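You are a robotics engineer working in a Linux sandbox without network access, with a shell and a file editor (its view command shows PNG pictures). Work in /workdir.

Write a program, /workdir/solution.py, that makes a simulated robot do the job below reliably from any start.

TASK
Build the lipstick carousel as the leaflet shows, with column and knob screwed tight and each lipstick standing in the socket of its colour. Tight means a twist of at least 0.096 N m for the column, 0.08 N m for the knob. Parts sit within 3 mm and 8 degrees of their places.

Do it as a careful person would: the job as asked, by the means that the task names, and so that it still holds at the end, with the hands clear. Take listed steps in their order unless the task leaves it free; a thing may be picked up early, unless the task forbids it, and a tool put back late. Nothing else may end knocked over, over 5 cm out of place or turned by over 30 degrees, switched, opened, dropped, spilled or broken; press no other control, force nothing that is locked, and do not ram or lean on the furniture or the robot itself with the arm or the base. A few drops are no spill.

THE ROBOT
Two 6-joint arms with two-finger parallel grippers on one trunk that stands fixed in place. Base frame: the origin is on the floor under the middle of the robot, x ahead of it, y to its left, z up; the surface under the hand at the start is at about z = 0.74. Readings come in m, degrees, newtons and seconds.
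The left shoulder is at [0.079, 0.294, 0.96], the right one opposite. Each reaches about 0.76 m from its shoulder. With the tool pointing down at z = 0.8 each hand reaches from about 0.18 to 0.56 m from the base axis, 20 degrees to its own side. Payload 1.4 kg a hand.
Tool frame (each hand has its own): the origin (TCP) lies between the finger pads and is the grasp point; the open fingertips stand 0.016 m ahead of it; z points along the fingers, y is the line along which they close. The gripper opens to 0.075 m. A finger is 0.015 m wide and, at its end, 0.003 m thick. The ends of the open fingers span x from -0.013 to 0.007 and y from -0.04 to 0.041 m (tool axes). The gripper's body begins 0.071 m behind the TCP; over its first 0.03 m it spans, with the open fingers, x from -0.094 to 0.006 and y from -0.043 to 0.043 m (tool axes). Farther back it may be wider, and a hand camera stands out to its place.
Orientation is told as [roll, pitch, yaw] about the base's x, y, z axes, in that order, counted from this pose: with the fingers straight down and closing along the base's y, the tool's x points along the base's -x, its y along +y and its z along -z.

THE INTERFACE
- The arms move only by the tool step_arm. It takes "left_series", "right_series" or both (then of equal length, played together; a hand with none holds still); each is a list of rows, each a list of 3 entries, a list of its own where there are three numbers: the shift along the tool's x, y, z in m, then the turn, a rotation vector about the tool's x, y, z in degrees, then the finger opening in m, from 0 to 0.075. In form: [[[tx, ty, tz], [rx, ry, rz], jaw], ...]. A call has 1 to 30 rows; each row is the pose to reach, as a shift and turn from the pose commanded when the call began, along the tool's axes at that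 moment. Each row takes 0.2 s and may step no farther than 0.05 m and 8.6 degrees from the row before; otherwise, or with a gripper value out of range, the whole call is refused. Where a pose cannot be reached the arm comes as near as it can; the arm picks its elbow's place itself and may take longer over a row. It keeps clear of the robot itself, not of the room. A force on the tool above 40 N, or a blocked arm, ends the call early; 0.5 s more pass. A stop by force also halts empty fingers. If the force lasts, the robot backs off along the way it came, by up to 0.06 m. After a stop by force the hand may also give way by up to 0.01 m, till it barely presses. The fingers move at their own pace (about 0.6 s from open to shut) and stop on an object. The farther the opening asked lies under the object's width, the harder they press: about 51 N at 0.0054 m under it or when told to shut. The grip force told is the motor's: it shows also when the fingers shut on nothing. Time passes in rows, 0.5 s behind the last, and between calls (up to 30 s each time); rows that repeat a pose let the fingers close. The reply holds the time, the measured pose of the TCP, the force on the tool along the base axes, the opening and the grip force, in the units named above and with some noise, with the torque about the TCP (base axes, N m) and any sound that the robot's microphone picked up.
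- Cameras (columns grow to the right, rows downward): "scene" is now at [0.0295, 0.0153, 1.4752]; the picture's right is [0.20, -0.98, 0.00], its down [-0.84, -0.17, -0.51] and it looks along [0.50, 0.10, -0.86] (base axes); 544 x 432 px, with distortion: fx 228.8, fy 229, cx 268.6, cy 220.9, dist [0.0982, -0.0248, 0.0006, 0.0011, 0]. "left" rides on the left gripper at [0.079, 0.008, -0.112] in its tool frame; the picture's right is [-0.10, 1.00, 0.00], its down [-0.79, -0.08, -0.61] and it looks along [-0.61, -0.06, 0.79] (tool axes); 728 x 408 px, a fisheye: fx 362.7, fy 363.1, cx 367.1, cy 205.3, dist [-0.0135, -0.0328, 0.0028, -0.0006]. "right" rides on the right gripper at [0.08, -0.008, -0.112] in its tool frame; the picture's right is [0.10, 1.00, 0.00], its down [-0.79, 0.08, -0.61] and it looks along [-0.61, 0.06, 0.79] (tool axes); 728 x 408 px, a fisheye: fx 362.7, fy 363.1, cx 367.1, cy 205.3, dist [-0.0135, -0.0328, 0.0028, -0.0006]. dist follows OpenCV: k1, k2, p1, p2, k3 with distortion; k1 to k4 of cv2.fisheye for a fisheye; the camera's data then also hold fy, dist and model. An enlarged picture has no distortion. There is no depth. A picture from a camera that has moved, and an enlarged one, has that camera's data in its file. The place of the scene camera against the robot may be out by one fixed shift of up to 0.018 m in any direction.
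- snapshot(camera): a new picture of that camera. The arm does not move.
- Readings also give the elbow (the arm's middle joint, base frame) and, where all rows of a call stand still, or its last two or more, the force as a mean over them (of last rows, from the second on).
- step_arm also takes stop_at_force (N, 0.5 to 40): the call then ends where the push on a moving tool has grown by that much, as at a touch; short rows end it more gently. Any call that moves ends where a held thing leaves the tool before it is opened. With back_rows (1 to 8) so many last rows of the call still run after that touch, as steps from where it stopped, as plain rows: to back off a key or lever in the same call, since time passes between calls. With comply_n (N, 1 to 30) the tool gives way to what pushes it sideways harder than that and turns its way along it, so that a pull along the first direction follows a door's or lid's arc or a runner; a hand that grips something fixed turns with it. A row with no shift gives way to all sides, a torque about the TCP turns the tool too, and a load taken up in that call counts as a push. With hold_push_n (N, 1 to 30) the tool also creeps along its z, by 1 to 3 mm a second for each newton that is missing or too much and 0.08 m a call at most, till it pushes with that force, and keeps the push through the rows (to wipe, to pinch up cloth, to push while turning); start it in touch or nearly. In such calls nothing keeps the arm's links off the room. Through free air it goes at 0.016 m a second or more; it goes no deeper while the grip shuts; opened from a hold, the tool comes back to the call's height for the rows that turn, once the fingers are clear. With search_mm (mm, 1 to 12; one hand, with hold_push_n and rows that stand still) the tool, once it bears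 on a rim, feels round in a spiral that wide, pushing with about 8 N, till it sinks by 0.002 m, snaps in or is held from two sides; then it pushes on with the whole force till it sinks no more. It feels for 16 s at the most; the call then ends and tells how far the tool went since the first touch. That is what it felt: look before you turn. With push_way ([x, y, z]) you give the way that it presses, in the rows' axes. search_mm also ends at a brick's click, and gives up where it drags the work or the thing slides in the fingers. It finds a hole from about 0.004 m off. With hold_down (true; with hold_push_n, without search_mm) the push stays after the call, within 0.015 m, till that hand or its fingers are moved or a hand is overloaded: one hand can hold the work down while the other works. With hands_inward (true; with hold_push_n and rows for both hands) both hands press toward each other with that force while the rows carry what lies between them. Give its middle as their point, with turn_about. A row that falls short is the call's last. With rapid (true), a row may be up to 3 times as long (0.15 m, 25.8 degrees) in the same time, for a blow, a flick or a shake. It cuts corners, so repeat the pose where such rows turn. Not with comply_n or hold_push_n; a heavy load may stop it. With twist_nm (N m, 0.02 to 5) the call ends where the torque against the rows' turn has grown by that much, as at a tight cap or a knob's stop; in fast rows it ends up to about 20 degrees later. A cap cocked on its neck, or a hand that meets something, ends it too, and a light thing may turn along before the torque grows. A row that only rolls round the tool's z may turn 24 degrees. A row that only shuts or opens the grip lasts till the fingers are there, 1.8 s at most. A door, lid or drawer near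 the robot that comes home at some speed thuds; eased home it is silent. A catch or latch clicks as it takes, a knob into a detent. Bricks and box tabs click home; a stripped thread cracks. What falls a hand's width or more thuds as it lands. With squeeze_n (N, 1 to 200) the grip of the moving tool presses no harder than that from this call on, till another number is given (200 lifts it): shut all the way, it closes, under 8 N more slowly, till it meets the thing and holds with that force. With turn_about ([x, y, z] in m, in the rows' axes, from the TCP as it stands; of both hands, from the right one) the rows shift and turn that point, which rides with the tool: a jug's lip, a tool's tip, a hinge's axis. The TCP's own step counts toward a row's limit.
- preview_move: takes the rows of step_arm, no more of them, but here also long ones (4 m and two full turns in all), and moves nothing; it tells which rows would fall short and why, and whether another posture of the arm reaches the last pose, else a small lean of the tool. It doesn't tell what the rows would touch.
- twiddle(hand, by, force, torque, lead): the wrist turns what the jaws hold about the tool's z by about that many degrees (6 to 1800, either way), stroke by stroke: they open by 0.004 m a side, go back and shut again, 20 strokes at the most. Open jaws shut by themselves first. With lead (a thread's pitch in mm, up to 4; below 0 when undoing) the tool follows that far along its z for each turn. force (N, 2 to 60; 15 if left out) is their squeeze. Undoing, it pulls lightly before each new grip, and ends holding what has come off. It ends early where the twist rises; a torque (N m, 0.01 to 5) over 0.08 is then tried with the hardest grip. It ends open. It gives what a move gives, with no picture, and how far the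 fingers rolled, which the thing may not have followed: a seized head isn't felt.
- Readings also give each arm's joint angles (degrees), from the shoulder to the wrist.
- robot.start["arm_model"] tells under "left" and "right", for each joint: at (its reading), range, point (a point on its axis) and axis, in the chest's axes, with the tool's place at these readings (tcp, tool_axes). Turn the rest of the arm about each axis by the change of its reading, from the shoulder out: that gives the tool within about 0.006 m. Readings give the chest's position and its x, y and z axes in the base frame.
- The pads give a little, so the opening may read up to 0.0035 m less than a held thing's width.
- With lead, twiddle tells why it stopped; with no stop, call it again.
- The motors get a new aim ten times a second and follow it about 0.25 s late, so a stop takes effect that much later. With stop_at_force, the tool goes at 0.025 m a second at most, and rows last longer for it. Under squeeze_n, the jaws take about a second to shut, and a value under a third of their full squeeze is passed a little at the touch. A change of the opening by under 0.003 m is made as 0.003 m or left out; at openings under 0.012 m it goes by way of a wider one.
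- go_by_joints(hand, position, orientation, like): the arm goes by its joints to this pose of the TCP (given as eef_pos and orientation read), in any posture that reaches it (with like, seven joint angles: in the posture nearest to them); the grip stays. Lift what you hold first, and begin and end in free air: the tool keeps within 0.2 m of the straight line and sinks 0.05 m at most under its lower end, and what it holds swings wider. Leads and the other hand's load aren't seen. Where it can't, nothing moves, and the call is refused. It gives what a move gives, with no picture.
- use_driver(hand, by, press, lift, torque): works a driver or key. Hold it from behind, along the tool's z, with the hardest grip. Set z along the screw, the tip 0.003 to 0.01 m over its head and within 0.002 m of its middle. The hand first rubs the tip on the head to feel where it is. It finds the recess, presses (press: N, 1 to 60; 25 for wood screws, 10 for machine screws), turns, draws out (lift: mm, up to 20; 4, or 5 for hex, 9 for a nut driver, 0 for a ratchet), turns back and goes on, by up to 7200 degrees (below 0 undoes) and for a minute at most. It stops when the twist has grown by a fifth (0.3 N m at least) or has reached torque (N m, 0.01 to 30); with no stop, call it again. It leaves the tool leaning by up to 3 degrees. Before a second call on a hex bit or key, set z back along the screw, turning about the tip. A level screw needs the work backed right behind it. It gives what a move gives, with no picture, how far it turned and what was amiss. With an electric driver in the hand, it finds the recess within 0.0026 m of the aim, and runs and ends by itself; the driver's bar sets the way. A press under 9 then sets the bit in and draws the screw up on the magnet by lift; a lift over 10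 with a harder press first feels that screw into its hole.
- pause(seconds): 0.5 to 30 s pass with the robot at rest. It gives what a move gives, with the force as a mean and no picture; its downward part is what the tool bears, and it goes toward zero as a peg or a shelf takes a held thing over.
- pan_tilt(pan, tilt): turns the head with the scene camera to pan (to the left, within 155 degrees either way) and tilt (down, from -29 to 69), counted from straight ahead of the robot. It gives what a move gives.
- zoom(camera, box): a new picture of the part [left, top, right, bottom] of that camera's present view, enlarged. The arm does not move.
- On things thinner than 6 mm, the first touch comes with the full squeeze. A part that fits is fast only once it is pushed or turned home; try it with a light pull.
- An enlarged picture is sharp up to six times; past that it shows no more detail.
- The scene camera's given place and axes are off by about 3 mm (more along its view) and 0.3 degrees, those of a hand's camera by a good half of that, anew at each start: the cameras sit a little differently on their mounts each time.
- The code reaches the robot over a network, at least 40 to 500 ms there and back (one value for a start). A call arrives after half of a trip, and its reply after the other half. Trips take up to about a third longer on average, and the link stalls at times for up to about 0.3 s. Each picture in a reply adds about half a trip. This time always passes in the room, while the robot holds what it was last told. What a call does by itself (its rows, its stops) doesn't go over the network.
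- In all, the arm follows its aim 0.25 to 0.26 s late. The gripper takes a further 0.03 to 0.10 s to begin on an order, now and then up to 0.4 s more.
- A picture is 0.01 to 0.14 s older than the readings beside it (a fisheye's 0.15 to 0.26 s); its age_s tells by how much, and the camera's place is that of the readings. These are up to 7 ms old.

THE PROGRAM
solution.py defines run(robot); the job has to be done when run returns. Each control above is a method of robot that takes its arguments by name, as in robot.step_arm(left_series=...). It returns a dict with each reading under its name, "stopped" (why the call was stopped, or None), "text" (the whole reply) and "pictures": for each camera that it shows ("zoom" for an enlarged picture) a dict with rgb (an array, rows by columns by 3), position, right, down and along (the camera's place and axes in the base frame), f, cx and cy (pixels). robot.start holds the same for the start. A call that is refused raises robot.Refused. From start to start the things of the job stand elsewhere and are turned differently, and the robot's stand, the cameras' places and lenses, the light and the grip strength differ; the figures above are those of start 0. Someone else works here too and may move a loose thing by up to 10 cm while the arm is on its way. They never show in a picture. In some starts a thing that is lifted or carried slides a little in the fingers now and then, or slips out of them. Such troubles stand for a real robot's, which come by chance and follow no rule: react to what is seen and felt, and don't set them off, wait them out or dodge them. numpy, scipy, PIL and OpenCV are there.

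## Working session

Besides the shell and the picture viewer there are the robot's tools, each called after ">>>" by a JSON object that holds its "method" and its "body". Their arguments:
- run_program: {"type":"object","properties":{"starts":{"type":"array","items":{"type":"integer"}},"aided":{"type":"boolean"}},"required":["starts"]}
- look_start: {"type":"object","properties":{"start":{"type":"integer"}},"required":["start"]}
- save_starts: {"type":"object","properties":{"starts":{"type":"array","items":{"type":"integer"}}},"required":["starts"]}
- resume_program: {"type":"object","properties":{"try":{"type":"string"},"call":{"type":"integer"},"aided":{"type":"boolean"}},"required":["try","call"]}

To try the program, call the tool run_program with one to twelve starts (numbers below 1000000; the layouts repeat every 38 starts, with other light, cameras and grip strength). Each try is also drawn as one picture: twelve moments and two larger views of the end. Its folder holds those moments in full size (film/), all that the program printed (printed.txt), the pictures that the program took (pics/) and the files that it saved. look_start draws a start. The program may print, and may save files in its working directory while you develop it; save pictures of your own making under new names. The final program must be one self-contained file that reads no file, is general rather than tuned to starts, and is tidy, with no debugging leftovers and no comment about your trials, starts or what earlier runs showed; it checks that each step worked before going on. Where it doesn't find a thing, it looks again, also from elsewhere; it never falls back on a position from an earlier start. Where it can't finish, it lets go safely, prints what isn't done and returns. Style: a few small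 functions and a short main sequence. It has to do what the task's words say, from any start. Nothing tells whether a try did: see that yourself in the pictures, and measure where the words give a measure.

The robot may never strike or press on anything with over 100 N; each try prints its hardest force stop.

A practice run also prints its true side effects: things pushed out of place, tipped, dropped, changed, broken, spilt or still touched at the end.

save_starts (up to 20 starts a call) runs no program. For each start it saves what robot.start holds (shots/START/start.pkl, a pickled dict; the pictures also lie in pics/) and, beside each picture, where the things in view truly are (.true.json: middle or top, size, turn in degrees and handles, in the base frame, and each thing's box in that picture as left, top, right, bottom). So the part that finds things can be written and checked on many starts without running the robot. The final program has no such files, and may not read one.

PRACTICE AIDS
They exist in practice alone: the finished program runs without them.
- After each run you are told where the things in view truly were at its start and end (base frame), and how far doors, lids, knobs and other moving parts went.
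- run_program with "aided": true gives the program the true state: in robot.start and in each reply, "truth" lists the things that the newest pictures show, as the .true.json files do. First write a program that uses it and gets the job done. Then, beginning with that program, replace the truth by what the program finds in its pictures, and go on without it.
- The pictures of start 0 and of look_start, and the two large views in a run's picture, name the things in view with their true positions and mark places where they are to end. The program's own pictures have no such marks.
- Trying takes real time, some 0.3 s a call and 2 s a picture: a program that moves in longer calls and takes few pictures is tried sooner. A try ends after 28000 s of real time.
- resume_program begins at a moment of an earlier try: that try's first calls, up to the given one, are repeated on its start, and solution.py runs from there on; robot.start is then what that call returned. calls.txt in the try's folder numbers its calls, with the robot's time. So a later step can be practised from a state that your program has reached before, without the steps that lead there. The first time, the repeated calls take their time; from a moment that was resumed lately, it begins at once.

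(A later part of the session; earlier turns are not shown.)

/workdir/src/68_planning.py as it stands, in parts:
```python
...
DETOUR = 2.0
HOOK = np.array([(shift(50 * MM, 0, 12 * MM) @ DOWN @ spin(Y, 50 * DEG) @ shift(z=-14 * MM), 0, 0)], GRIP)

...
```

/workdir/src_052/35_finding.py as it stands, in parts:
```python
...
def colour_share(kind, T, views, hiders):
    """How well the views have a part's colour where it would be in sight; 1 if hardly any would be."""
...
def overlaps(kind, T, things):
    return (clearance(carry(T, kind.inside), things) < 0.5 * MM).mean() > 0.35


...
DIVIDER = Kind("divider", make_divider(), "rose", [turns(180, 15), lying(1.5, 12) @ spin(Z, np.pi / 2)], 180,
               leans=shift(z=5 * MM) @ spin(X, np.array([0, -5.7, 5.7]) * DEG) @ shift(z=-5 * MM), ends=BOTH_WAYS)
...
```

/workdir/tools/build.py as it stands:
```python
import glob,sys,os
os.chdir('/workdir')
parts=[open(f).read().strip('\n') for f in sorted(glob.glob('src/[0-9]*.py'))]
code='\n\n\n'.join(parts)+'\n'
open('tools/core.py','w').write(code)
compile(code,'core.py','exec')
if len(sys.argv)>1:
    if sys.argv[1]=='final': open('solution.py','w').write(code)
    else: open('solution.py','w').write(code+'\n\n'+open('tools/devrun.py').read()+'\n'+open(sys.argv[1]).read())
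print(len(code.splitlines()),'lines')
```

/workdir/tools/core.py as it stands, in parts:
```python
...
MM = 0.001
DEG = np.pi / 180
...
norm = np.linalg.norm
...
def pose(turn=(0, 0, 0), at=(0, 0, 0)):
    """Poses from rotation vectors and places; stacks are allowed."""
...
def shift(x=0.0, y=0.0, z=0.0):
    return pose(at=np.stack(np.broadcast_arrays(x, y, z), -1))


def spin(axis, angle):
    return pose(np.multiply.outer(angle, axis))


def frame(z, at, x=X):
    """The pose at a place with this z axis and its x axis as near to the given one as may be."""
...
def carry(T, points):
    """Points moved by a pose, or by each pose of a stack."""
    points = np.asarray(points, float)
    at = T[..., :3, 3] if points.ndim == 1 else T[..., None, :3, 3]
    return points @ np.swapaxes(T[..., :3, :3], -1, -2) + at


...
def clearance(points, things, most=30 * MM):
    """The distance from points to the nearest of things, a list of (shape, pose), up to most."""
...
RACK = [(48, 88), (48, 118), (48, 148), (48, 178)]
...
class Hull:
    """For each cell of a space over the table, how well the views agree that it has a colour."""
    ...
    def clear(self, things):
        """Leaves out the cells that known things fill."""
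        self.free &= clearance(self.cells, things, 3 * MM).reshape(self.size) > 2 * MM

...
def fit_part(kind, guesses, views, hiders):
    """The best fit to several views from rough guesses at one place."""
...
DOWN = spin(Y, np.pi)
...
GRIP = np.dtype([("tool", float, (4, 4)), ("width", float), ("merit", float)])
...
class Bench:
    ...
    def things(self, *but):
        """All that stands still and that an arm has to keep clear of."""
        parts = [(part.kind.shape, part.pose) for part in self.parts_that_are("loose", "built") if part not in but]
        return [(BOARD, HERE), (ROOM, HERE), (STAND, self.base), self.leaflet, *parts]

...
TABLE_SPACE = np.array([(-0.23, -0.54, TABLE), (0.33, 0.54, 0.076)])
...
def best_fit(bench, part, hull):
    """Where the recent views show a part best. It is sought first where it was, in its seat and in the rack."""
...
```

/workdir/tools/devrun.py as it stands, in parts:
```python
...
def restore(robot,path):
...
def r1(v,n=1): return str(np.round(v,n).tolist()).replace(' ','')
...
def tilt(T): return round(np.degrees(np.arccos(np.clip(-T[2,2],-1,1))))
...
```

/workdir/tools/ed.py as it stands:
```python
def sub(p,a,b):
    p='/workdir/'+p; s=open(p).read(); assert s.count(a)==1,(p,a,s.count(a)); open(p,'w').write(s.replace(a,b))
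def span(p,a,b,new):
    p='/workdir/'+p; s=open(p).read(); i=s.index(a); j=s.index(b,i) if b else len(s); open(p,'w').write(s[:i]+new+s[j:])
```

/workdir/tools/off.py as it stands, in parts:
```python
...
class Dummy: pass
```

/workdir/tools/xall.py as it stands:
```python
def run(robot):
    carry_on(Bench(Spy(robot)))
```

```bash
cd /workdir; cat src/55_grips.py; sed -n 95,244p src/35_finding.py
```

```text
# ---------------------------------------------------------------- choosing grips

SPARE = 12 * MM
BACK = shift(z=-50 * MM)
LIFT = 35 * MM
NO_WAY = -np.inf
# Where a part may be pinched, in millimetres and degrees: the width there, from and to which
# height, from and to which turn round its axis, how far beside the axis and at how much tilt.
HOLDS = {
    "ring": [(48, 0, 8, 0, 0, 0, 50)],
    "lower": [(28, 15, 29.5, 0, 90, 0, 50)],
    "divider": [(3, 25, 60, 0, 0, 14, 70), (50, 8, 60, 90, 90, 0, 110), (3, 8, 28, 0, 0, 18, 130)],
    "column": [(25, 8, 50, 0, 0, 0, 130), (10, 52, 85, 0, 0, 0, 130)],
    "upper": [(25, 6, 23.5, 0, 72, 0, 50)],
    "knob": [(27, 11.5, 24.3, 0, 0, 0, 180), (19.6, 0, 8, 0, 0, 0, 180)],
    "lipstick": [(19.4, 27, 72, 0, 0, 0, 130), (19.8, 0, 20, 0, 0, 0, 180)],
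}
GRIP = np.dtype([("tool", float, (4, 4)), ("width", float), ("merit", float)])


def liking(value, least, ample, weight=1):
    """0 where a value is ample, falling as it gets less, and NO_WAY below the least."""
    return np.where(value < least, NO_WAY, weight * np.log(np.clip(value, least, ample) / ample))


def pad_contact(tools, low, high):
    """The length of the z axis between two heights that lies well within the pads."""
    x, _, z = np.moveaxis(carry(inv(tools), np.outer(np.linspace(low, high, 80), Z)), -1, 0) / MM
    slant = np.interp(-z, -FINGER[:, 0], FINGER[:, 1])
    return ((z < 15.5) & (z > -12) & (x < 4.5) & (x > slant + 1.5)).mean(-1) * (high - low)


@functools.cache
def grips_for(kind, count=1500):
    """Many ways to pinch a part: poses of the tool in the part's frame, with their merits."""
    found, draw = [], functools.partial(RANDOM.uniform, size=count)
    for width, low, high, first, last, aside, tilt in next(HOLDS[word] for word in kind.name.split() if word in HOLDS):
        tools = (spin(Z, draw(first, last) * DEG) @ shift(z=draw(low, high) * MM) @ DOWN
                 @ spin(Y, draw(-tilt, tilt) * DEG) @ shift(draw(-1.5, 2.5) * MM, 0, draw(-13, -3) * MM))
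        contact = pad_contact(tools, low * MM, high * MM)
        tools = shift(draw(-aside, aside) * MM) @ tools
        itself, width = [(kind.shape, HERE)], width * MM
        shut = room_for(gripper_balls(width + 2 * MM), tools, itself, 3 * MM)
        opened = np.minimum(*(room_for(gripper_balls(width + SPARE), tools @ shift(z=-back * MM), itself, 5 * MM)
                              for back in (0, 15)))
        grips = np.zeros(count, GRIP)
        grips["tool"], grips["width"] = tools, width
        sight = np.hypot(*unit(carry(tools, [0.08, 0, -0.112]) - tools[:, :3, 3])[:, :2].T)
        grips["merit"] = (liking(sight + 0.15, 0, 0.55, 0.5) + liking(opened, 1.5 * MM, 4.5 * MM)
                          + liking(contact, 3.5 * MM, min(high - low - 2, 16) * MM, 2) - 0.7 * len(found))
        found.append(grips[(grips["merit"] > NO_WAY) & (shut > 0.4 * MM)])
    return np.concatenate(found)


def passing_grips():
    """Ways to pinch a divider that leave its top to the other hand; for one that lies flat, with the very tips."""
    height, tilt = grid([11, 16, 21], range(-120, -59, 10)).T
    tips = np.zeros(len(tilt), GRIP)
    tips["tool"] = spin(Z, 90 * DEG) @ shift(z=height * MM) @ DOWN @ spin(Y, tilt * DEG) @ shift(z=-16.5 * MM)
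    tips["width"], tips["merit"] = 50 * MM, -3 - np.abs(tilt + 90) / 15
    grips = grips_for(DIVIDER)
    return np.concatenate([tips, grips[(grips["tool"][:, 2, 3] < 25 * MM) & (grips["tool"][:, 2, 2] > -0.5)]])


class Access:
    """How well an arm can have each grip on a part at each of some places: merits[grip, place].

    The open hand has to come and go along its fingers, and the shut one by the rise from above.
    At first only the reach and the hand's corners are tested.
    """

    def __init__(self, arm, grips, places, things, rise):
        self.arm, self.grips, self.places, self.things, self.rise = arm, grips, places, things, rise
        tools = places @ grips["tool"][:, None]
        slant = np.arccos(np.clip(-tools[..., 2, 2], -1, 1))
        self.merits = np.where(slant < 100 * DEG, -0.5 * slant ** 2, NO_WAY)
        left = self.merits > NO_WAY
        for way in self.ways(tools[left])[::2]:
            self.merits[left] += liking(joint_room(arm.joints(way)), 1.5 * DEG, 12 * DEG, 0.4)
        for width in set(grips["width"]):
            left = (self.merits > NO_WAY) & (grips["width"] == width)[:, None]
            room = room_for(gripper_corners(width + SPARE), tools[left], things, 3 * MM)
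            self.merits[left] += liking(room, 0.4 * MM, 3 * MM, 0.5)

    def ways(self, tools):
        return np.stack([tools, tools @ shift(z=-22 * MM), tools @ BACK,
                         shift(z=self.rise / 2) @ tools, shift(z=self.rise) @ tools])

    def confirm(self, bonus, batch=500):
        """Tests in full the pairs that promise most, given a bonus for each grip; drops the rest."""
        promise = self.merits + bonus[:, None] + RANDOM.uniform(0, 1, self.merits.shape)
        order = np.argsort(-promise, None)[:min((promise > NO_WAY).sum(), 8 * batch)]
        confirmed = np.full(self.merits.shape, NO_WAY)
        for start in range(0, len(order), batch):
            grip, place = np.unravel_index(order[start:start + batch], promise.shape)
            for width in set(self.grips["width"][grip]):
                g, p = (index[self.grips["width"][grip] == width] for index in (grip, place))
                confirmed[g, p] = self.merits[g, p] + self.test(self.places[p] @ self.grips["tool"][g], width)
            if (confirmed > NO_WAY).sum() > batch / 3:
                break
        self.merits = confirmed

    def test(self, tools, width):
        balls, ways = gripper_balls(width + SPARE), self.ways(tools)
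        merits, left = np.full(len(tools), NO_WAY), np.arange(len(tools))
        fingers, body = 9.0, 9.0
        for way in ways:
            fingers = np.minimum(fingers, room_for(balls[balls[:, 2] > -25 * MM], way[left], self.things, 4 * MM))
            body = np.minimum(body, self.arm.room(way[left], self.things, balls[balls[:, 2] <= -25 * MM], 15 * MM))
            good = (fingers > 0.4 * MM) & (body > 3 * MM)
            left, fingers, body = left[good], fingers[good], body[good]
        merits[left] = (liking(fingers, 0.4 * MM, 4 * MM, 0.5) + liking(body, 3 * MM, 15 * MM)
                        + liking(self.arm.reach(ways[::2, left]).min(0), 1 * DEG, 14 * DEG, 0.6))
        return merits


Move = collections.namedtuple("Move", "merit arm grip start goal")


def moves(arm, grips, starts, goals, things, rise):
    """The best way for an arm to bring a part to each goal that it can, best first.

    starts are the poses that all stand for the part as it lies.
    """
    take = Access(arm, grips, starts, things, LIFT)
    keep = take.merits.max(1) > NO_WAY
    if not keep.any():
        return []
    take.grips, take.merits = grips[keep], take.merits[keep]
    put = Access(arm, take.grips, goals, things, rise)
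    take.confirm(take.grips["merit"] + put.merits.max(1))
    put.confirm(take.grips["merit"] + take.merits.max(1))
    merits = put.merits + (take.grips["merit"] + take.merits.max(1))[:, None]
    found = [Move(merits[grip, goal], arm, take.grips[grip], take.places[take.merits[grip].argmax()], goals[goal])
             for goal, grip in enumerate(merits.argmax(0)) if merits[grip, goal] > NO_WAY]
    return sorted(found, key=lambda move: -move.merit)
        def score(poses):
            inside, outside = (ndimage.map_coordinates(
                cells, np.moveaxis((carry(poses, points) - self.low) / self.STEP, -1, 0), order=1).mean(-1)
                for cells, points in ((unexplained, kind.inside), (glow, kind.outside)))
            return inside - 0.8 * outside

        strength = ndimage.uniform_filter((unexplained * self.seen)[:, :, :12].max(2), 5)[::2, ::2]
        best = np.argsort(-strength, None)[:min(8000 // sum(map(len, kind.postures)), 9 + (strength > 0.2).sum())]
        x, y = np.array(np.unravel_index(best, strength.shape)) * 2 * self.STEP + self.low[:2, None]
        beyond = beyond_board(x, y)
        spots = np.vstack([shift(x, y, 0)[beyond < 5 * MM], shift(x, y, TABLE)[beyond > 0]])[:, None]
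        tries = [spots @ lies for lies in kind.postures]
        scores = [score(some) for some in tries]
        for spot in peaks(spots[:, 0, :3, 3], np.hstack(scores).max(1), 12, max(25 * MM, kind.size)):
            near = norm((spots - spots[spot])[:, 0, :3, 3], axis=1) < 20 * MM
            seeds = [some[near].reshape(-1, 4, 4)[marks[near].argmax()] for some, marks in zip(tries, scores)]
            seeds = np.array([climb(score, seed, kind.doubt(seed, 4 * MM, True), 5, 150) for seed in seeds])
            best = seeds[score(seeds).argmax()]
            yield [(seed, True) for seed in seeds] + [(climb(score, best, kind.doubt(best, 7 * MM), count=200), False)]
        strength = ndimage.uniform_filter(unexplained * self.seen, 4).ravel()
        for cell in self.cells[peaks(self.cells, strength, 4, 25 * MM)]:
            middles = pose(Rotation.random(600, RANDOM).as_rotvec(), RANDOM.normal(cell, kind.size / 4, (600, 3)))
            seeds = middles[(middles[:, 2, 2] > 0.3) | (len(kind.postures) > 1)] @ inv(kind.middle)
            yield [(climb(score, seed, kind.doubt(seed, 5 * MM), count=200), False)
                   for seed in seeds[np.argsort(-score(seeds))[:3]]]


def best_views(views, kind, T, count=5):
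    """The nearest of the views that show most of a part."""
    middle = (T @ kind.middle)[:3, 3]
    shown = [view for view in views if view.shows(carry(T, kind.inside)).mean() > 0.5]
    return sorted(shown, key=lambda view: view.pixel_size(middle))[:count]


def colour_share(kind, T, views, hiders):
    """How well the views have a part's colour where it would be in sight; 1 if hardly any would be."""
    points, matches = carry(T, kind.inside), []
    for view in views:
        shown = points[view.shows(points)]
        shown = shown[in_sight(view.place[:3, 3], shown, hiders)]
        matches += list(view.pick(view.likeness(kind.colour), view.project(shown)))
    return np.mean(matches) if len(matches) > 40 else 1


def is_gone(part, view, hiders):
    """Whether a view that should show a part plainly lacks its edges, or most of them and its colour."""
    kind, T = part.kind, part.pose
    fit = Fit(kind.shape, T, kind.doubt(T, 1.5 * MM, part.flat), [view], hiders, 3 * MM, slop=0.3 * MM)
    if view.located and fit.total > 50 and fit.share < 0.28:
        return True
    return fit.share < 0.38 and colour_share(kind, T, [view], hiders) < 0.12


def overlaps(kind, T, things):
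    return (clearance(carry(T, kind.inside), things) < 0.5 * MM).mean() > 0.35


def fit_part(kind, guesses, views, hiders):
    """The best fit to several views from rough guesses at one place."""
    views, fits = best_views(views, kind, guesses[0][0]), []
    for guess, flat in guesses if views else ():
        for reach in np.multiply((15, 5, 3) if kind.size > 60 * MM else (5, 3) if kind.marks else (5,), MM):
            guess = guess @ best_twin(kind, guess, views)
            doubt = kind.doubt(guess, max(0.8 * reach, 4 * MM), flat)
            fit = Fit(kind.shape, guess, doubt, views, hiders, reach, slop=0.35 * MM)
            guess = fit.pose
        ways = unit(np.array([view.place[:3, 3] for view in views]) - fit.pose[:3, 3])
        afloat = 0 if flat and fit.share > 0.75 else abs(room_for(kind.skin, fit.pose, hiders))
        fit.flat, fit.colour = flat, colour_share(kind, fit.pose, views, hiders)
        fit.merit += fit.total * (0.06 * flat - max(afloat - 1.5 * MM, 0) / (12 * MM) - max(0.45 - fit.colour, 0))
        well_seen = cdist(ways, ways).max() > 0.4 and (len(views) > 3 or flat and fit.share > 0.7)
        fit.likely = well_seen and fit.share > 0.42 and fit.colour > 0.25 and not overlaps(kind, fit.pose, hiders)
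        fit.sure = fit.likely and afloat < 2.5 * MM and fit.colour > 0.38 and fit.share > 0.55
        fits.append(fit)
    return max(fits, key=lambda fit: fit.merit, default=None)


def find_part(kind, hull, views, hiders):
    """The best fit of a kind of part anywhere in a hull, or None."""
    fits = []
    for guesses in hull.guesses(kind):
        fits += filter(None, [fit_part(kind, guesses, views, hiders)])
        if fits and fits[-1].sure and fits[-1].share > 0.75:
            break
    return max(fits, key=lambda fit: fit.merit, default=None)


def slop_for(views):
    """By how much a shape's edges may miss those in so many views, which do not quite agree."""
    return (0.2 if len(views) == 1 else 0.33) * MM


def best_twin(kind, T, views):
    """The turn of a pose about its middle by which the views show its marks best."""
    return kind.twins[np.argmax(sum(agreement(view, kind.marks, T @ kind.twins) for view in views))]


def track(kind, guess, near, far, views, hiders, enough=0.65, gain=0.15):
    """The fit within a near doubt of a guess or, if its share is not enough, a clearly better one from farther off."""
    slop = slop_for(views)
    fit = Fit(kind.shape, guess, near, views, hiders, 4 * MM, slop=slop)
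    for doubt, count, enough, gain in ((far, 1500, enough, gain), (30 * far, 9000, 0.55 * enough, 0.15)):
        if fit.share > enough or fit.total < 15:
            break
        poses = nudge(guess, RANDOM.multivariate_normal(np.zeros(6), doubt, count, method="cholesky"))
        scores = sum(contrast(view, *fit.edges_in(view, hiders)[::2], poses) for view in views)
        least = max(fit.share + gain, 0.5)
        for start in poses[peaks(carry(poses, kind.middle[:3, 3]), scores, 12, 2.5 * MM)]:
            twin = HERE if kind.period == ROUND else best_twin(kind, start, views)
            other = Fit(kind.shape, guess @ twin, near + doubt, views, hiders, 4 * MM, start @ twin, slop)
            if other.share > least and other.merit > fit.merit and not overlaps(kind, other.pose, hiders):
                fit = other
    return fit


def find_leaflet(views):
    """The leaflet's pose, or None."""
    white = np.vstack([grid([6, 14], range(-200, 201, 20), [0]), grid(range(20, 290, 20), [-204, 204], [0])]) * MM
    wood = np.vstack([grid([-8, -20], range(-200, 201, 20), [0]), grid(range(0, 130, 10), [-218, 218], [0])]) * MM

    def score(poses):
        return sum(agreement(view, [(white, "white", 0.01), (wood, "wood", 0.01)], poses) for view in views)

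    x, y, yaw = grid(np.arange(0.11, 0.3, 0.014), np.arange(-0.2, 0.21, 0.04), np.arange(-24, 25, 6) * DEG).T
    guesses = shift(x, y) @ spin(Z, yaw) @ SLOPE
    doubt = spread([0.1 * DEG, 0.3 * DEG, 3 * DEG], [8 * MM, 20 * MM, 0.5 * MM])
    guess = climb(score, guesses[score(guesses).argmax()], doubt, count=150)
    fit = Fit(LEAFLET, guess, doubt, views, reach=10 * MM)
    return fit.pose if fit.share > 0.4 else None


def turns(stop, step):
    return spin(Z, np.arange(0, stop, step) * DEG)


SLOTS = np.vstack([radius * MM * circle(4) for radius in range(24, 68, 4)]) + 13 * MM * Z
COLLARS = (np.pad(SOCKETS, ((0, 0), (0, 1)))[:, None] + 12.2 * circle(16) + 21.5 * Z) * MM
FOOT = Kind("foot", make_foot(), "white", [STANDING])
RING = Kind("bearing ring", make_ring(), "white", [STANDING])
LOWER_TIER = Kind("lower tier", make_lower_tier(), "white", [STANDING], 90, turns(90, 1) @ spin(Z, -45 * DEG),
                  [(SLOTS, "dark", 1)])
UPPER_TIER = Kind("upper tier", make_upper_tier(), "white", [STANDING], 72, turns(72, 1) @ spin(Z, -36 * DEG),
                  [(np.vstack(COLLARS), "vivid", 1)])
DIVIDER = Kind("divider", make_divider(), "rose", [turns(180, 15), lying(1.5, 12) @ spin(Z, np.pi / 2)], 180,
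               leans=shift(z=5 * MM) @ spin(X, np.array([0, -5.7, 5.7]) * DEG) @ shift(z=-5 * MM), ends=BOTH_WAYS)
COLUMN = Kind("column", make_column(), "gold", [STANDING, lying(12.5)])
KNOB = Kind("knob", make_knob(), "gold", [STANDING, shift(z=28 * MM) @ FLIP[None], lying(14, 12)])
LIPSTICKS = [Kind(colour + " lipstick", make_lipstick(colour), colour, [STANDING, lying(10)[:12]], ROUND, BOTH_WAYS,
                  [(10 * MM * circle(16) + 23 * MM * Z, colour, -1)])
             for colour in ("red", "orange", "pink", "purple", "brown")]
```

```bash
cd /workdir; export PYTHONPATH=$PYTHONPATH:/workdir/tools OMP_NUM_THREADS=1; grep -n "^DOWN" src/*; python - <<'E'
from ed import *
sub('src/68_planning.py','HOOK = np.array([(shift(50 * MM, 0, 12 * MM) @ DOWN @ spin(Y, 50 * DEG) @ shift(z=-14 * MM), 0, 0)], GRIP)',
'HOOK = np.array([(frame(-Z, [50 * MM, 0, 12 * MM]) @ spin(Y, -50 * DEG) @ shift(z=-14 * MM), 0, 0)], GRIP)')
E
python tools/build.py tools/xall.py; time python tools/t_31.py
```

```text
src/45_kinematics.py:3:DOWN = spin(Y, np.pi)
2452 lines
50 [-0.77  0.   -0.64]
25 [np.float64(1.7), np.float64(4.3), np.float64(4.2)] [np.float64(1.7), np.float64(-1.3), np.float64(-1.0)]
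35 [np.float64(1.7), np.float64(4.3), np.float64(4.2)] [np.float64(1.7), np.float64(-1.3), np.float64(-1.0)]
45 [np.float64(1.7), np.float64(4.3), np.float64(4.2)] [np.float64(1.7), np.float64(-1.3), np.float64(-1.0)]
55 [np.float64(1.7), np.float64(4.3), np.float64(4.2)] [np.float64(1.7), np.float64(-1.3), np.float64(-1.0)]
65 [np.float64(1.7), np.float64(4.3), np.float64(4.2)] [np.float64(1.7), np.float64(-1.3), np.float64(-1.0)]
left 10 [[-30.6,302.3,21.3],[-105.6,252.5,21.3]] [16.5,25.9,33.1,39.1,44.5,49.3,53.8,56.2,58.0,59.4] [7.1,7.1,7.1,7.1,7.1,7.0,7.0,7.0,7.0,7.1]
[-46.6,291.6,0.3]
(np.float64(-0.6646460451213658), 47, array([23.34]))
real	0m2.171s
user	0m1.803s
sys	0m0.342s
```

```bash
cd /workdir; ls runs/055_start31 | head -50; grep -n -i "divider" runs/055_start31/log.txt | head -30; cat tools/off.py | head -60; cat tools/devrun.py | head -150
```

```text
calls.txt
cp_109.pkl
cp_119.pkl
cp_129.pkl
cp_139.pkl
cp_149.pkl
cp_159.pkl
cp_169.pkl
cp_179.pkl
cp_18.pkl
cp_190.pkl
cp_69.pkl
cp_98.pkl
cp_end.pkl
cp_s109.pkl
cp_s119.pkl
cp_s129.pkl
cp_s139.pkl
cp_s149.pkl
cp_s159.pkl
cp_s169.pkl
cp_s179.pkl
cp_s190.pkl
cp_s50.pkl
cp_v109.pkl
cp_v119.pkl
cp_v129.pkl
cp_v139.pkl
cp_v149.pkl
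cp_v159.pkl
cp_v169.pkl
cp_v179.pkl
cp_v190.pkl
cp_v54.pkl
cp_v62.pkl
cp_v69.pkl
cp_v73.pkl
cp_v84.pkl
cp_v98.pkl
film
film.png
log.txt
pics
printed.txt
solution.py
# offline access to checkpoints
import os,sys
sys.path.insert(0,'/workdir/tools')
from core import *
os.makedirs('/tmp/w',exist_ok=True); os.chdir('/tmp/w')
exec(open('/workdir/tools/devrun.py').read())
class Dummy: pass
# ---- development harness
import pickle, time, os, sys, traceback, json
np.set_printoptions(linewidth=200,suppress=True,precision=2)
LOG=open('log.txt','w')
def log(*a): print(*a,file=LOG,flush=True)
class Spy:
    def __init__(s,r): s.r=r; s.start=r.start; s.Refused=r.Refused; s.n=0; s.hist=[]; s.clock=0; s.pics=0; s.last=None; s.seen=None
    def __getattr__(s,n):
        f=getattr(s.r,n)
        def g(**kw):
            r=f(**kw); s.n+=1; s.clock=r.get('clock',s.clock); s.last=r
            if n in('snapshot','zoom'): s.seen=r.get('truth'); s.pics+=1; s.hist.append(s.seen)
            if r.get('stopped'): log('   stopped',s.n,r['stopped'][11:].replace('the torque grew by the amount asked','torque')[:70].split(';')[0])
            if 'out of reach' in r.get('text','') and n=='step_arm': log('   SHORT',s.n,r['text'][r['text'].index('out of reach')+12:][:200].replace(', approached as far as the arm can: ','').split('\n')[0])
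            return r
        return g
KINDS={k.name:k for k in [FOOT,RING,LOWER_TIER,UPPER_TIER,DIVIDER,COLUMN,KNOB]+LIPSTICKS}
class Pk(pickle.Pickler):
    def persistent_id(s,o):
        if isinstance(o,Kind): return o.name
        if isinstance(o,Spy): return 'robot'
        if o is LEAFLET: return 'LEAFLET'
        if o is UNKNOWN_LEAFLET: return 'UNKNOWN_LEAFLET'
def checkpoint(bench,name,views=0):
    v=bench.views; bench.views=[dict(vars(w),maps={},arm=bench.arms.index(w.arm),rgb=cv2.imencode('.png',w.rgb)[1],masked=cv2.imencode('.png',w.masked)[1]) for w in v[len(v)-min(views,len(v)):]]
    st=dict(vars(bench),mishaps=None,seen=getattr(bench.robot,'seen',None)); st['arms']=[dict(vars(a),calibration=vars(a.calibration),part=a.part and bench.parts.index(a.part),reply=None,fellow=None) for a in bench.arms]; st['parts']=[vars(p) for p in bench.parts]; st['n']=bench.robot.n
    with open(f'cp_{name}.pkl','wb') as f: Pk(f).dump(st)
    bench.views=v
def restore(robot,path):
    class U(pickle.Unpickler):
        def persistent_load(s,i): return robot if i=='robot' else KINDS.get(i) or globals()[i]
    st=U(open(path,'rb')).load(); b=Bench.__new__(Bench); robot.n=st.pop('n')
    def mk(c,d): o=c.__new__(c); o.__dict__.update(d); return o
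    st['parts']=[mk(Part,{'new':False,'alarms':0,'misses':0}|d) for d in st['parts']]
    st['arms']=[mk(Arm,dict({'lag':np.zeros(6)}|d,calibration=mk(Calibration,d['calibration']),part=None if d['part'] is None else st['parts'][d['part']])) for d in st['arms']]
    if len(st['parts'])<15: st['parts'].append(Part(FOOT,'built',np.eye(4)))
    st['views']=[mk(View,dict(d,arm=st['arms'][d['arm']],rgb=cv2.imdecode(d['rgb'],-1),masked=cv2.imdecode(d['masked'],-1))) for d in st['views']]
    robot.seen=st.pop('seen',None); st.setdefault('sockets',{}); b.__dict__.update(st); b.mishaps=(Trouble,ValueError,getattr(robot,'Refused',Trouble)); b.stand_at(b.base); return b
def true_board(robot):
    o=[o for o in robot.start['truth']+(getattr(robot,'seen',None) or []) if o['name']=='carousel foot']
    if not o: return None
    o=o[0]
    return shift(*o['centre'][:2],.752)@spin(Z,(o['yaw']+90)*DEG)
def vs_truth(bench,kind,T):
    """estimate minus truth (mm), tilt est/true"""
    c=(T@kind.middle)[:3,3]; L=[o for o in (getattr(bench.robot,'seen',None) or []) if o['name'] in kind.name]
    if not L: return None
    Bi=inv(bench.TB); o=min(L,key=lambda o:norm(carry(Bi,o['centre'])-c))
    return ((c-carry(Bi,o['centre']))/MM).round(1).tolist(),round(float(np.degrees(np.arccos(np.clip(T[2,2],-1,1)))),1),o['tilt']
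def keep(view,name): checkpoint(B,f'v{name}',1)
U=np.repeat([1/DEG,1/MM],3)
def r1(v,n=1): return str(np.round(v,n).tolist()).replace(' ','')
def tr(robot,*names): return ' '.join(f"{o['name'][-6:]}{r1(carry(inv(B.TB),o['centre'])/MM,0)}y{o['yaw']:.0f}t{o['tilt']}" for o in getattr(robot,'seen',None) or [] if any(n in o['name'] for n in names))
def tilt(T): return round(np.degrees(np.arccos(np.clip(-T[2,2],-1,1))))
B=None
def hook(name,before=None,after=None):
    f=globals()[name]
    @functools.wraps(f)
    def g(*a,**k):
        c=before and before(*a,**k)
        try: r=f(*a,**k)
        except Trouble as e:
            if not getattr(e,'told',0): e.told=1; log(f' !! {name} call {B.robot.n}: {e}')
            raise
        after and after(r,c,*a,**k); return r
    globals()[name]=g
def trace(bench):
    global B; B=bench; R=bench.robot
    if 'truth' in R.start and getattr(bench,'TB',None) is None: bench.TB=true_board(R)
    F=lambda f:f'{f.share:.2f}/{f.total}'
    force=lambda a:r1(R.last[a.side+'_force'],0)
    def begin(b,step,*p):
        checkpoint(b,str(R.n)); log(f'## {b.step} {step.__name__} {p and p[0].kind.name} call {R.n} t {R.clock:.0f}')
    hook('insist',begin)
    hook('advance',lambda b,p:checkpoint(b,str(R.n)),lambda r,c,b,p:r or log('   no way for',p.kind.name))
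    hook('move_aside',lambda b,p:log('   aside',p.kind.name))
    hook('hand_over',lambda b,p,s:log('   hand over',p.kind.name))
    hook('find_lost',lambda b:[p for p in b.parts if p.state=='lost'],lambda r,c,b:c and log(f' found call {R.n}',[(p.kind.name[:6],p.state[0],p.pose is not None and r1(p.middle/MM,0),p.pose is not None and 180-tilt(p.pose),int(p.flat)) for p in c]))
    hook('take',lambda b,p,m,*x:log(f' take {p.kind.name} {m.arm.side} call {R.n} merit {m.merit:.1f} w {m.grip["width"]/MM:.0f} at {r1(m.grip["tool"][:3,3]/MM,0)} tilts {tilt(m.start@m.grip["tool"])} {tilt(m.goal@m.grip["tool"])} from {r1(m.start[:3,3]/MM,0)} to {r1(m.goal[:3,3]/MM,0)} {180-tilt(m.goal)}'))
    hook('pinch',None,lambda r,c,arm,s:abs(arm.width-arm.span+.001)>.0012 and log(f'   pinch {arm.width/MM:.1f}'))
    last={}
    loc=lambda v:''.join(w.arm.side[0] if w.located else w.arm.side[0].upper() for w in v)
    hook('see_grip',lambda b,a,v:(a.held,checkpoint(b,f'v{R.n}',len(v))),lambda f,c,b,a,v:log(f'   grip {R.n}',r1(gap(c[0],a.held)*U),F(last[a.part.kind]),loc(v),vs_truth(B,a.part.kind,a.held) or ''))
    hook('track',None,lambda f,c,k,*a:last.update({k:f}))
    dabs=[]
    hook('touch_down',None,lambda r,c,a,t,d:dabs.append(round(r/MM,1)))
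    hook('feel_in',lambda a,*x:(dabs.clear(),a.grip),lambda r,c,a,m,d,w:log('   dabs',r1(dabs),r1(gap(a.tool@inv(c[1]),a.held)[3:]/MM)))
    tw=[]
    hook('turn',None,lambda r,c,a,w,s,p:(tw.append(round(r,2)),s>15 and (log(f'   twists {tw} squeeze {s}'),tw.clear())))
    hook('see_part',lambda b,p,v,*a:(p.pose,checkpoint(b,f'v{R.n}',len(v))),lambda r,c,b,p,v,*a:log(f'   part {R.n}',r1(gap(c[0],p.pose)*U),f'{r:.2f}',loc(v),vs_truth(B,p.kind,p.pose) or ''))
    def fc(r,c,b,v):
        p=max(c,key=lambda p:p.middle[2]); d=gap(c[p],p.pose)*U
        if last[p.kind].total and(not r or norm(d)>1.5 or last[p.kind].share<.55): log('   carousel',r,r1(d[2:5]),F(last[p.kind]),r1(p.pose[:2,3]/MM),tr(R,'foot'))
    hook('follow_carousel',lambda b,v:{p:p.pose for p in b.parts if p.state=='built' and p.kind in(FOOT,LOWER_TIER,UPPER_TIER)},fc)
    for n in('slip_in','tip_in'): hook(n,None,lambda r,c,a,g,d:r or log('   enter',r,r1(gap(HERE,inv(g)@a.held)*U),force(a)))
    hook('let_go',lambda a:a.part and log('   let go',r1(gap(a.part.pose,a.held)*U),force(a)))
    hook('best_stroke',None,lambda r,c,b,p:log(f' stroke {r[0].side} {7.5*(len(r[2])-1)} deg at {r1(r[2][0][:3,3]/MM,0)} tilt {tilt(r[2][0])}'))
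    hook('screw',lambda b,p:log('   before',tr(R,p.kind.name)),lambda r,c,b,p:log('   screwed',tr(R,'foot','column','knob','tier')))
    hook('read_collars',None,lambda r,c,b:log('   sockets',{k.colour:int(norm(SOCKETS*MM-v,axis=1).argmin()) for k,v in b.sockets.items()}))
    hook('search',lambda b,s,*x:checkpoint(b,f's{R.n}',24))
    told=set(); look=Bench.look; pic=Arm.picture
    def look2(b,arm):
        was=[p for p in b.parts if p.state=='loose']; v=look(b,arm)
        if 'truth' in R.start and b.TB is None: b.TB=true_board(R)
        for p in was:
            if p.state=='lost': log(f' !! call {R.n} gone: {p.kind.name}',vs_truth(b,p.kind,p.pose)); keep(v,R.n)
        if all(p.pose is not None for p in b.parts):
            for o in getattr(R,'seen',None) or []:
                c=carry(inv(b.TB),o['centre']); L=[(next((a.held for a in b.arms if a.part is p),p.pose)@p.kind.middle)[:3,3] for p in b.parts if o['name'] in p.kind.name]
                key=(o['name'],*np.round(c/(6*MM)))
                if L and min(norm(c-m) for m in L)>4*MM and key not in told: told.add(key); log(f'   TRUTH call {R.n} {o["name"]} at {r1(c/MM,0)} t{o["tilt"]} off {min(norm(c-m) for m in L)/MM:.0f}')
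        return v
    def pic2(a):
        n,T=R.n,a.tool; v=pic(a)
        if R.n>n+2: log(f'   creep call {n}',R.n-n-1,r1(gap(T,a.tool)*U))
        return v
    Bench.look=look2; Arm.picture=pic2
    hook('best_pull',None,lambda r,c,b,p:log('   pull',r and (r[0].side,len(r[1]),r1((p.pose@r[1][-1]@inv(r[1][0]))[:3,3]/MM,0))))
    hook('put_back',lambda b,a:log('   put back'))
    for n in('put','set_down','build_in','free_hands','best_detour','check'): hook(n)
def verdict(b):
    if not b.robot.seen: return ''
    L=max(b.robot.hist[-4:],key=len); Bi=inv(b.TB); by=lambda n:[(carry(Bi,o['centre'])/MM,o) for o in L if o['name']==n]
    col=by('column')[0][0]; bad=[]
    for n,r,z,k in(('lower tier',0,39,1),('upper tier',0,118,1),('column',0,99,1),('knob',0,145,1),('divider',46,59,4),('lipstick',42,147,5)):
        if len(by(n))!=k: bad.append(f'{len(by(n))} {n}')
        for c,o in by(n):
            if abs(norm((c-col)[:2])-r)>2 or abs(c[2]-z)>1.2 or o['tilt']>(6 if n=='divider' else 3): bad.append(f"{n} {r1(c-col*[1,1,0],0)} t{o['tilt']}")
    return f"{bad or 'OK'} foot {r1(col[:2],0)}"
def carry_on(bench,skip=0,stop=99):
    trace(bench); steps=[(globals()[s.__name__],*p) for s,*p in steps_for(bench)]
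    try:
        if not skip and not hasattr(bench,'placed'): bench.find_own_place(); bench.placed=1
        for k,s in enumerate(steps):
            if skip<=k<stop: bench.step=k; insist(bench,*s)
        log('## DONE',bench.robot.n,bench.robot.clock); print('done',verdict(bench))
    except Trouble as e: print('trouble',bench.step,e)
    except Exception: log(traceback.format_exc()); print('CRASH',traceback.format_exc()[-300:])
    checkpoint(bench,'end')
    with contextlib.suppress(Trouble):
        free_hands(bench)
        for arm in bench.arms: bench.park(arm)
def start_number(robot):
    import glob
    for f in glob.glob('/workdir/shots/*/start.pkl'):
        s=pickle.load(open(f,'rb'))
        if norm(np.subtract(s['left_eef_pos'],robot.start['left_eef_pos']))+norm(np.subtract(s['right_eef_pos'],robot.start['right_eef_pos']))<.002: return int(f.split('/')[-2])
def inject(bench,slips=(),slide=0.0,moved=(),seed=0):
    """slips, moved: lists of (word, nth take of such a part)"""
    rng=np.random.default_rng(seed); R=bench.robot; count=collections.Counter(); state={'slip':0,'follow':0}
```

```bash
cd /workdir; export PYTHONPATH=$PYTHONPATH:/workdir/tools OMP_NUM_THREADS=1; head -20 runs/055_start31/log.txt | cut -c1-700; cat > tools/t_ph.py <<'E'
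from off import *
import core
b=restore(Dummy(),'/workdir/runs/055_start31/cp_s50.pkl'); print(len(b.views),[(p.kind.name[:5],p.state[0]) for p in b.parts])
hull=Hull(b.views,*TABLE_SPACE,b.things())
for p in b.parts[:4]:
    if p.state!='lost': continue
    kind,hiders=p.kind,b.things()
    slots=[shift(x*MM,y*MM) for x,y in RACK]
    print('free',[round(clearance(carry(T,[[0,0,0.04]]),hiders)[0]/MM,1) for T in slots])
    slots=[T for T in slots if clearance(carry(T,[[0,0,0.04]]),hiders)>5*MM]
    for T in slots:
        f=fit_part(kind,[(l,True) for l in T@kind.leans],b.views,hiders+[(kind.shape,U) for U in slots if U is not T])
        print(r1(T[:3,3]/MM),f and (r1((f.pose@kind.middle)[:3,3]/MM),round(f.share,2),f.total,round(f.colour,2),f.likely,f.sure))
    f=best_fit(b,p,hull); print('->',r1((f.pose@kind.middle)[:3,3]/MM),180-tilt(f.pose),round(f.share,2),f.total,round(f.colour,2),f.likely,f.sure,f.flat)
    if f.sure: p.state,p.pose,p.flat='loose',f.pose,f.flat; hull.clear([(kind.shape,p.pose)])
E
python tools/t_ph.py
```

```text
   creep call 15 2 [0.0,0.0,-0.1,0.5,-0.9,-0.2]
## 0 build_in bearing ring call 18 t 46
 found call 50 [('divide', 'l', '[47.0,88.0,30.0]', 6, 1), ('divide', 'l', '[47.0,118.0,30.0]', 0, 1), ('divide', 'l', '[48.0,178.0,30.0]', 0, 1), ('divide', 'l', '[47.0,85.0,30.0]', 0, 1), ('red li', 'l', '[96.0,-86.0,37.0]', 0, 1), ('orange', 'l', '[88.0,-31.0,37.0]', 0, 1), ('pink l', 'l', '[65.0,-262.0,37.0]', 0, 1), ('purple', 'l', '[-15.0,150.0,36.0]', 0, 1), ('brown ', 'l', '[16.0,-190.0,37.0]', 0, 1), ('lower ', 'l', '[21.0,337.0,14.0]', 0, 1), ('upper ', 'l', '[-43.0,-301.0,12.0]', 0, 1), ('column', 'l', '[-43.0,-139.0,13.0]', 90, 1), ('knob', 'l', '[-86.0,-159.0,13.0]', 0, 1), ('bearin', 'l', '[-84.0,139.0,4.0]', 0, 1)]
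   aside orange lipstick
 take orange lipstick right call 50 merit -2.1 w 19 at [1.0,0.0,50.0] tilts 0 0 from [88.0,-31.0,1.0] to [60.0,-330.0,0.0] 0
   part 54 [0.0,0.0,-0.0,0.2,0.2,0.0] 0.72 r 
   grip 62 [0.3,-0.1,-0.0,0.2,-0.1,-0.1] 0.83/54 r 
   let go [0.1,0.3,-0.4,-0.7,-0.3,0.5] [-2.0,-1.0,3.0]
   part 69 [-0.0,0.0,-0.0,-0.4,-0.4,0.0] 0.67 r 
 take bearing ring right call 69 merit -0.9 w 48 at [-2.0,0.0,19.0] tilts 19 19 from [-84.0,139.0,0.0] to [0.0,0.0,16.0] 0
   part 73 [0.0,-0.0,0.0,0.0,-0.9,0.0] 0.85 r 
   pinch 45.7
   grip 84 [0.0,-1.5,-0.0,2.9,-0.2,-1.7] 0.89/140 lr 
   dabs [7.3] [-0.8,-0.5,-0.0]
   let go [-0.1,0.0,-0.1,0.6,0.1,1.0] [-1.0,-0.0,1.0]
   part 98 [0.1,1.5,0.0,0.6,0.4,-0.1] 0.75 lr 
## 1 build_in lower tier call 98 t 238
   no way for lower tier
 !! build_in call 98: the lower tier is out of reach
   part 109 [-0.0,-0.0,0.8,-0.3,0.1,0.1] 0.82 rrl 
10 [('divid', 'l'), ('divid', 'l'), ('divid', 'l'), ('divid', 'l'), ('red l', 'l'), ('orang', 'l'), ('pink ', 'l'), ('purpl', 'l'), ('brown', 'l'), ('lower', 'l'), ('upper', 'l'), ('colum', 'l'), ('knob', 'l'), ('beari', 'l'), ('foot', 'b')]
free [np.float32(28.1), np.float32(28.1), np.float32(28.1), np.float32(28.1)]
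[48.0,88.0,0.0] ('[47.4,87.8,30.0]', np.float64(0.66), 268, np.float32(0.55), True, np.True_)
[48.0,118.0,0.0] ('[47.1,117.7,30.0]', np.float64(0.69), 346, np.float32(0.43), True, np.True_)
[48.0,148.0,0.0] ('[47.7,147.9,30.0]', np.float64(0.61), 347, np.float32(0.25), np.False_, np.False_)
[48.0,178.0,0.0] ('[48.2,178.3,29.9]', np.float64(0.7), 350, np.float32(0.45), True, np.True_)
-> [47.4,87.8,30.0] 6 0.66 268 0.55 True True True
free [np.float32(-0.8), np.float32(27.6), np.float32(28.1), np.float32(28.1)]
[48.0,118.0,0.0] ('[47.1,117.7,30.0]', np.float64(0.68), 344, np.float32(0.42), True, np.True_)
[48.0,148.0,0.0] ('[47.7,147.9,30.0]', np.float64(0.61), 347, np.float32(0.25), np.False_, np.False_)
[48.0,178.0,0.0] ('[48.2,178.3,29.9]', np.float64(0.7), 350, np.float32(0.45), True, np.True_)
-> [47.1,117.7,30.0] 0 0.68 344 0.42 True True True
free [np.float32(-0.8), np.float32(-1.2), np.float32(28.1), np.float32(28.1)]
[48.0,148.0,0.0] ('[47.7,147.9,30.0]', np.float64(0.61), 347, np.float32(0.25), np.False_, np.False_)
[48.0,178.0,0.0] ('[48.2,178.3,29.9]', np.float64(0.7), 350, np.float32(0.45), True, np.True_)
-> [48.2,178.3,29.9] 0 0.7 350 0.45 True True True
free [np.float32(-0.8), np.float32(-1.2), np.float32(28.1), np.float32(-1.2)]
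[48.0,148.0,0.0] ('[47.7,147.9,30.0]', np.float64(0.61), 347, np.float32(0.25), np.False_, np.False_)
-> [46.9,85.4,30.3] 0 0.62 243 0.68 False False True
```

```bash
cd /workdir; export PYTHONPATH=$PYTHONPATH:/workdir/tools OMP_NUM_THREADS=1; grep -n "merit" src/30_vision.py; grep -n "def things" -A14 src/60_bench.py; grep -n "def body" -A8 src/*.py; python - <<'E'
from ed import *
sub('src/35_finding.py','''def overlaps(kind, T, things):
    return (clearance(carry(T, kind.inside), things) < 0.5 * MM).mean() > 0.35
''','''def overlaps(kind, T, things):
    """Whether a part in this pose would be inside other things, or be one of them once more."""
    again = any(shape is kind.shape and norm(((T - U) @ kind.middle)[:3, 3]) < 8 * MM for shape, U in things)
    return again or (clearance(carry(T, kind.inside), things) < 0.5 * MM).mean() > 0.35
''')
E
python tools/build.py tools/xall.py; python tools/t_ph.py | tail -4
```

```text
178:        self.share, self.merit = self.count / max(self.total, 15 + 6 * len(views)), self.count - 0.35 * self.total
27:    def things(self, *but):
28-        """All that stands still and that an arm has to keep clear of."""
29-        parts = [(part.kind.shape, part.pose) for part in self.parts_that_are("loose", "built") if part not in but]
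30-        return [(BOARD, HERE), (ROOM, HERE), (STAND, self.base), self.leaflet, *parts]
31-
32-    def hiders(self, *but):
33-        """All that may hide something in a view, where the arms are masked."""
34-        held = [(arm.part.kind.shape, arm.held) for arm in self.arms if arm.part not in (None, *but)]
35-        return self.things(*but) + held
36-
37-    def stand_at(self, base):
38-        self.base = base
39-        for arm in self.arms:
40-            arm.shoulder = base @ SHOULDERS[arm.side]
41-        for arm in self.arms:
src/50_arm.py:129:    def body(self, tool, hand, links=20 * MM):
src/50_arm.py-130-        """The whole arm as a thing, with the margin that the robot keeps between its arms."""
src/50_arm.py-131-        balls = self.all_balls(tool, hand)
src/50_arm.py-132-        balls[:, 3] += np.where(np.arange(len(balls)) < len(ARM_BALLS), links, 20 * MM)
src/50_arm.py-133-        return Shape().of_balls(balls), HERE
src/50_arm.py-134-
src/50_arm.py-135-    def outlines(self):
src/50_arm.py-136-        """Sets of points whose convex hulls cover the arm as it stands."""
src/50_arm.py-137-        balls, ways = self.all_balls(self.tool, gripper_balls(self.width)), unit(grid(*[[-1, 0, 1]] * 3))
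2454 lines
-> [48.2,178.3,29.9] 0 0.7 350 0.45 True True True
free [np.float32(-0.8), np.float32(-1.2), np.float32(28.1), np.float32(-1.2)]
[48.0,148.0,0.0] ('[47.7,147.9,30.0]', np.float64(0.61), 347, np.float32(0.25), np.False_, np.False_)
-> [46.9,85.4,30.3] 0 0.62 243 0.68 False False True
```

```bash
cd /workdir; export PYTHONPATH=$PYTHONPATH:/workdir/tools OMP_NUM_THREADS=1; python - <<'E'
from ed import *
sub('src/35_finding.py','''        fit.flat, fit.colour = flat, colour_share(kind, fit.pose, views, hiders)
        fit.merit += fit.total * (0.06 * flat - max(afloat - 1.5 * MM, 0) / (12 * MM) - max(0.45 - fit.colour, 0))
''','''        fit.flat, fit.colour, free = flat, colour_share(kind, fit.pose, views, hiders), not overlaps(kind, fit.pose, hiders)
        flaws = max(afloat - 1.5 * MM, 0) / (12 * MM) + max(0.45 - fit.colour, 0) + (0 if free else 0.25)
        fit.merit += fit.total * (0.06 * flat - flaws)
''')
sub('src/35_finding.py','''fit.colour > 0.25 and not overlaps(kind, fit.pose, hiders)''','''fit.colour > 0.25 and free''')
sub('src/35_finding.py','''        fit.flat, fit.colour, free = flat, colour_share(kind, fit.pose, views, hiders), not overlaps(kind, fit.pose, hiders)
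''','''        free = not overlaps(kind, fit.pose, hiders)
        fit.flat, fit.colour = flat, colour_share(kind, fit.pose, views, hiders)
''')
E
python tools/build.py tools/xall.py; python tools/t_ph.py | tail -1
cat > tools/t_rack.py <<'E'
from off import *
import glob,re
for d in sorted(glob.glob('/workdir/runs/05[3-6]_start*')):
    cps=sorted(glob.glob(d+'/cp_s*.pkl'),key=lambda f:int(re.findall(r'cp_s(\d+)',f)[0]))
    if not cps: continue
    b=restore(Dummy(),cps[0]); kind,hiders=DIVIDER,b.things()
    slots=[shift(x*MM,y*MM) for x,y in RACK]; out=[]
    for T in slots+[shift(48*MM,103*MM),shift(48*MM,163*MM),shift(48*MM,208*MM)]:
        f=fit_part(kind,[(l,True) for l in T@kind.leans],b.views,hiders+[(kind.shape,U) for U in slots if U is not T])
        out.append(f'{f.share:.2f}/{f.total}/{f.colour:.2f}{"S" if f.sure else "L" if f.likely else "-"}')
    print(d[-11:],len(b.views),*out)
E
python tools/t_rack.py
```

```text
2456 lines
-> [46.9,85.4,30.3] 0 0.62 243 0.68 False False True
53_start121 9 0.81/292/0.91S 0.81/315/0.72S 0.73/315/0.75S 0.73/322/0.69S 0.41/293/0.41- 0.41/319/0.23- 0.22/324/0.00-
053_start45 9 0.82/295/0.95S 0.82/312/0.74S 0.80/328/0.77S 0.81/316/0.66S 0.26/287/0.36- 0.26/324/0.25- 0.12/342/0.00-
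054_start24 10 0.81/297/0.87S 0.81/279/0.70S 0.88/300/0.80S 0.90/308/0.80S 0.29/286/0.32- 0.23/299/0.41- 0.09/362/0.00-
054_start25 10 0.82/295/0.71S 0.73/298/0.60S 0.92/294/0.75S 0.86/298/0.74S 0.40/291/0.14- 0.38/276/0.18- 0.21/251/0.02-
054_start26 10 0.90/302/0.86S 0.88/339/0.86S 0.90/347/0.81S 0.90/308/0.77S 0.43/244/0.36L 0.38/349/0.20- 0.17/346/0.01-
054_start27 10 0.84/316/0.90S 0.85/295/0.88S 0.87/316/0.87S 0.75/271/0.91S 0.35/289/0.45- 0.24/320/0.51- 0.35/296/0.07-
055_start28 10 0.85/274/0.85S 0.89/323/0.90S 0.88/334/0.80S 0.91/341/0.82S 0.37/289/0.46- 0.15/351/0.18- 0.08/374/0.03-
055_start29 10 0.79/284/0.78S 0.87/348/0.88S 0.88/344/0.79S 0.92/350/0.71S 0.20/297/0.38- 0.24/348/0.19- 0.10/377/0.03-
055_start30 10 0.87/303/0.82S 0.76/327/0.88S 0.76/346/0.76S 0.75/323/0.80S 0.52/259/0.30L 0.40/354/0.16- 0.28/385/0.02-
055_start31 10 0.66/268/0.55S 0.69/346/0.43S 0.61/347/0.25- 0.70/350/0.45S 0.47/268/0.09- 0.30/367/0.02- 0.10/396/0.00-
055_start32 10 0.87/322/0.83S 0.89/295/0.85S 0.88/300/0.76S 0.79/312/0.71S 0.33/319/0.37- 0.32/284/0.18- 0.16/282/0.11-
056_start33 10 0.87/254/0.74S 0.86/323/0.83S 0.88/332/0.76S 0.85/333/0.77S 0.34/249/0.22- 0.23/319/0.06- 0.12/382/0.03-
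056_start34 10 0.85/267/0.75S 0.83/274/0.81S 0.82/303/0.73S 0.82/325/0.76S 0.51/284/0.34L 0.37/325/0.28- 0.32/331/0.06-
056_start35 10 0.90/307/0.83S 0.88/319/0.74S 0.88/291/0.80S 0.87/320/0.80S 0.44/288/0.25L 0.39/349/0.20- 0.29/364/0.01-
056_start36 10 0.77/291/0.61S 0.76/264/0.58S 0.90/280/0.71S 0.93/299/0.75S 0.31/297/0.28- 0.30/284/0.25- 0.08/307/0.00-
056_start37 10 0.88/294/0.86S 0.83/330/0.87S 0.84/292/0.85S 0.87/326/0.77S 0.29/296/0.42- 0.24/307/0.19- 0.05/368/0.03-
```

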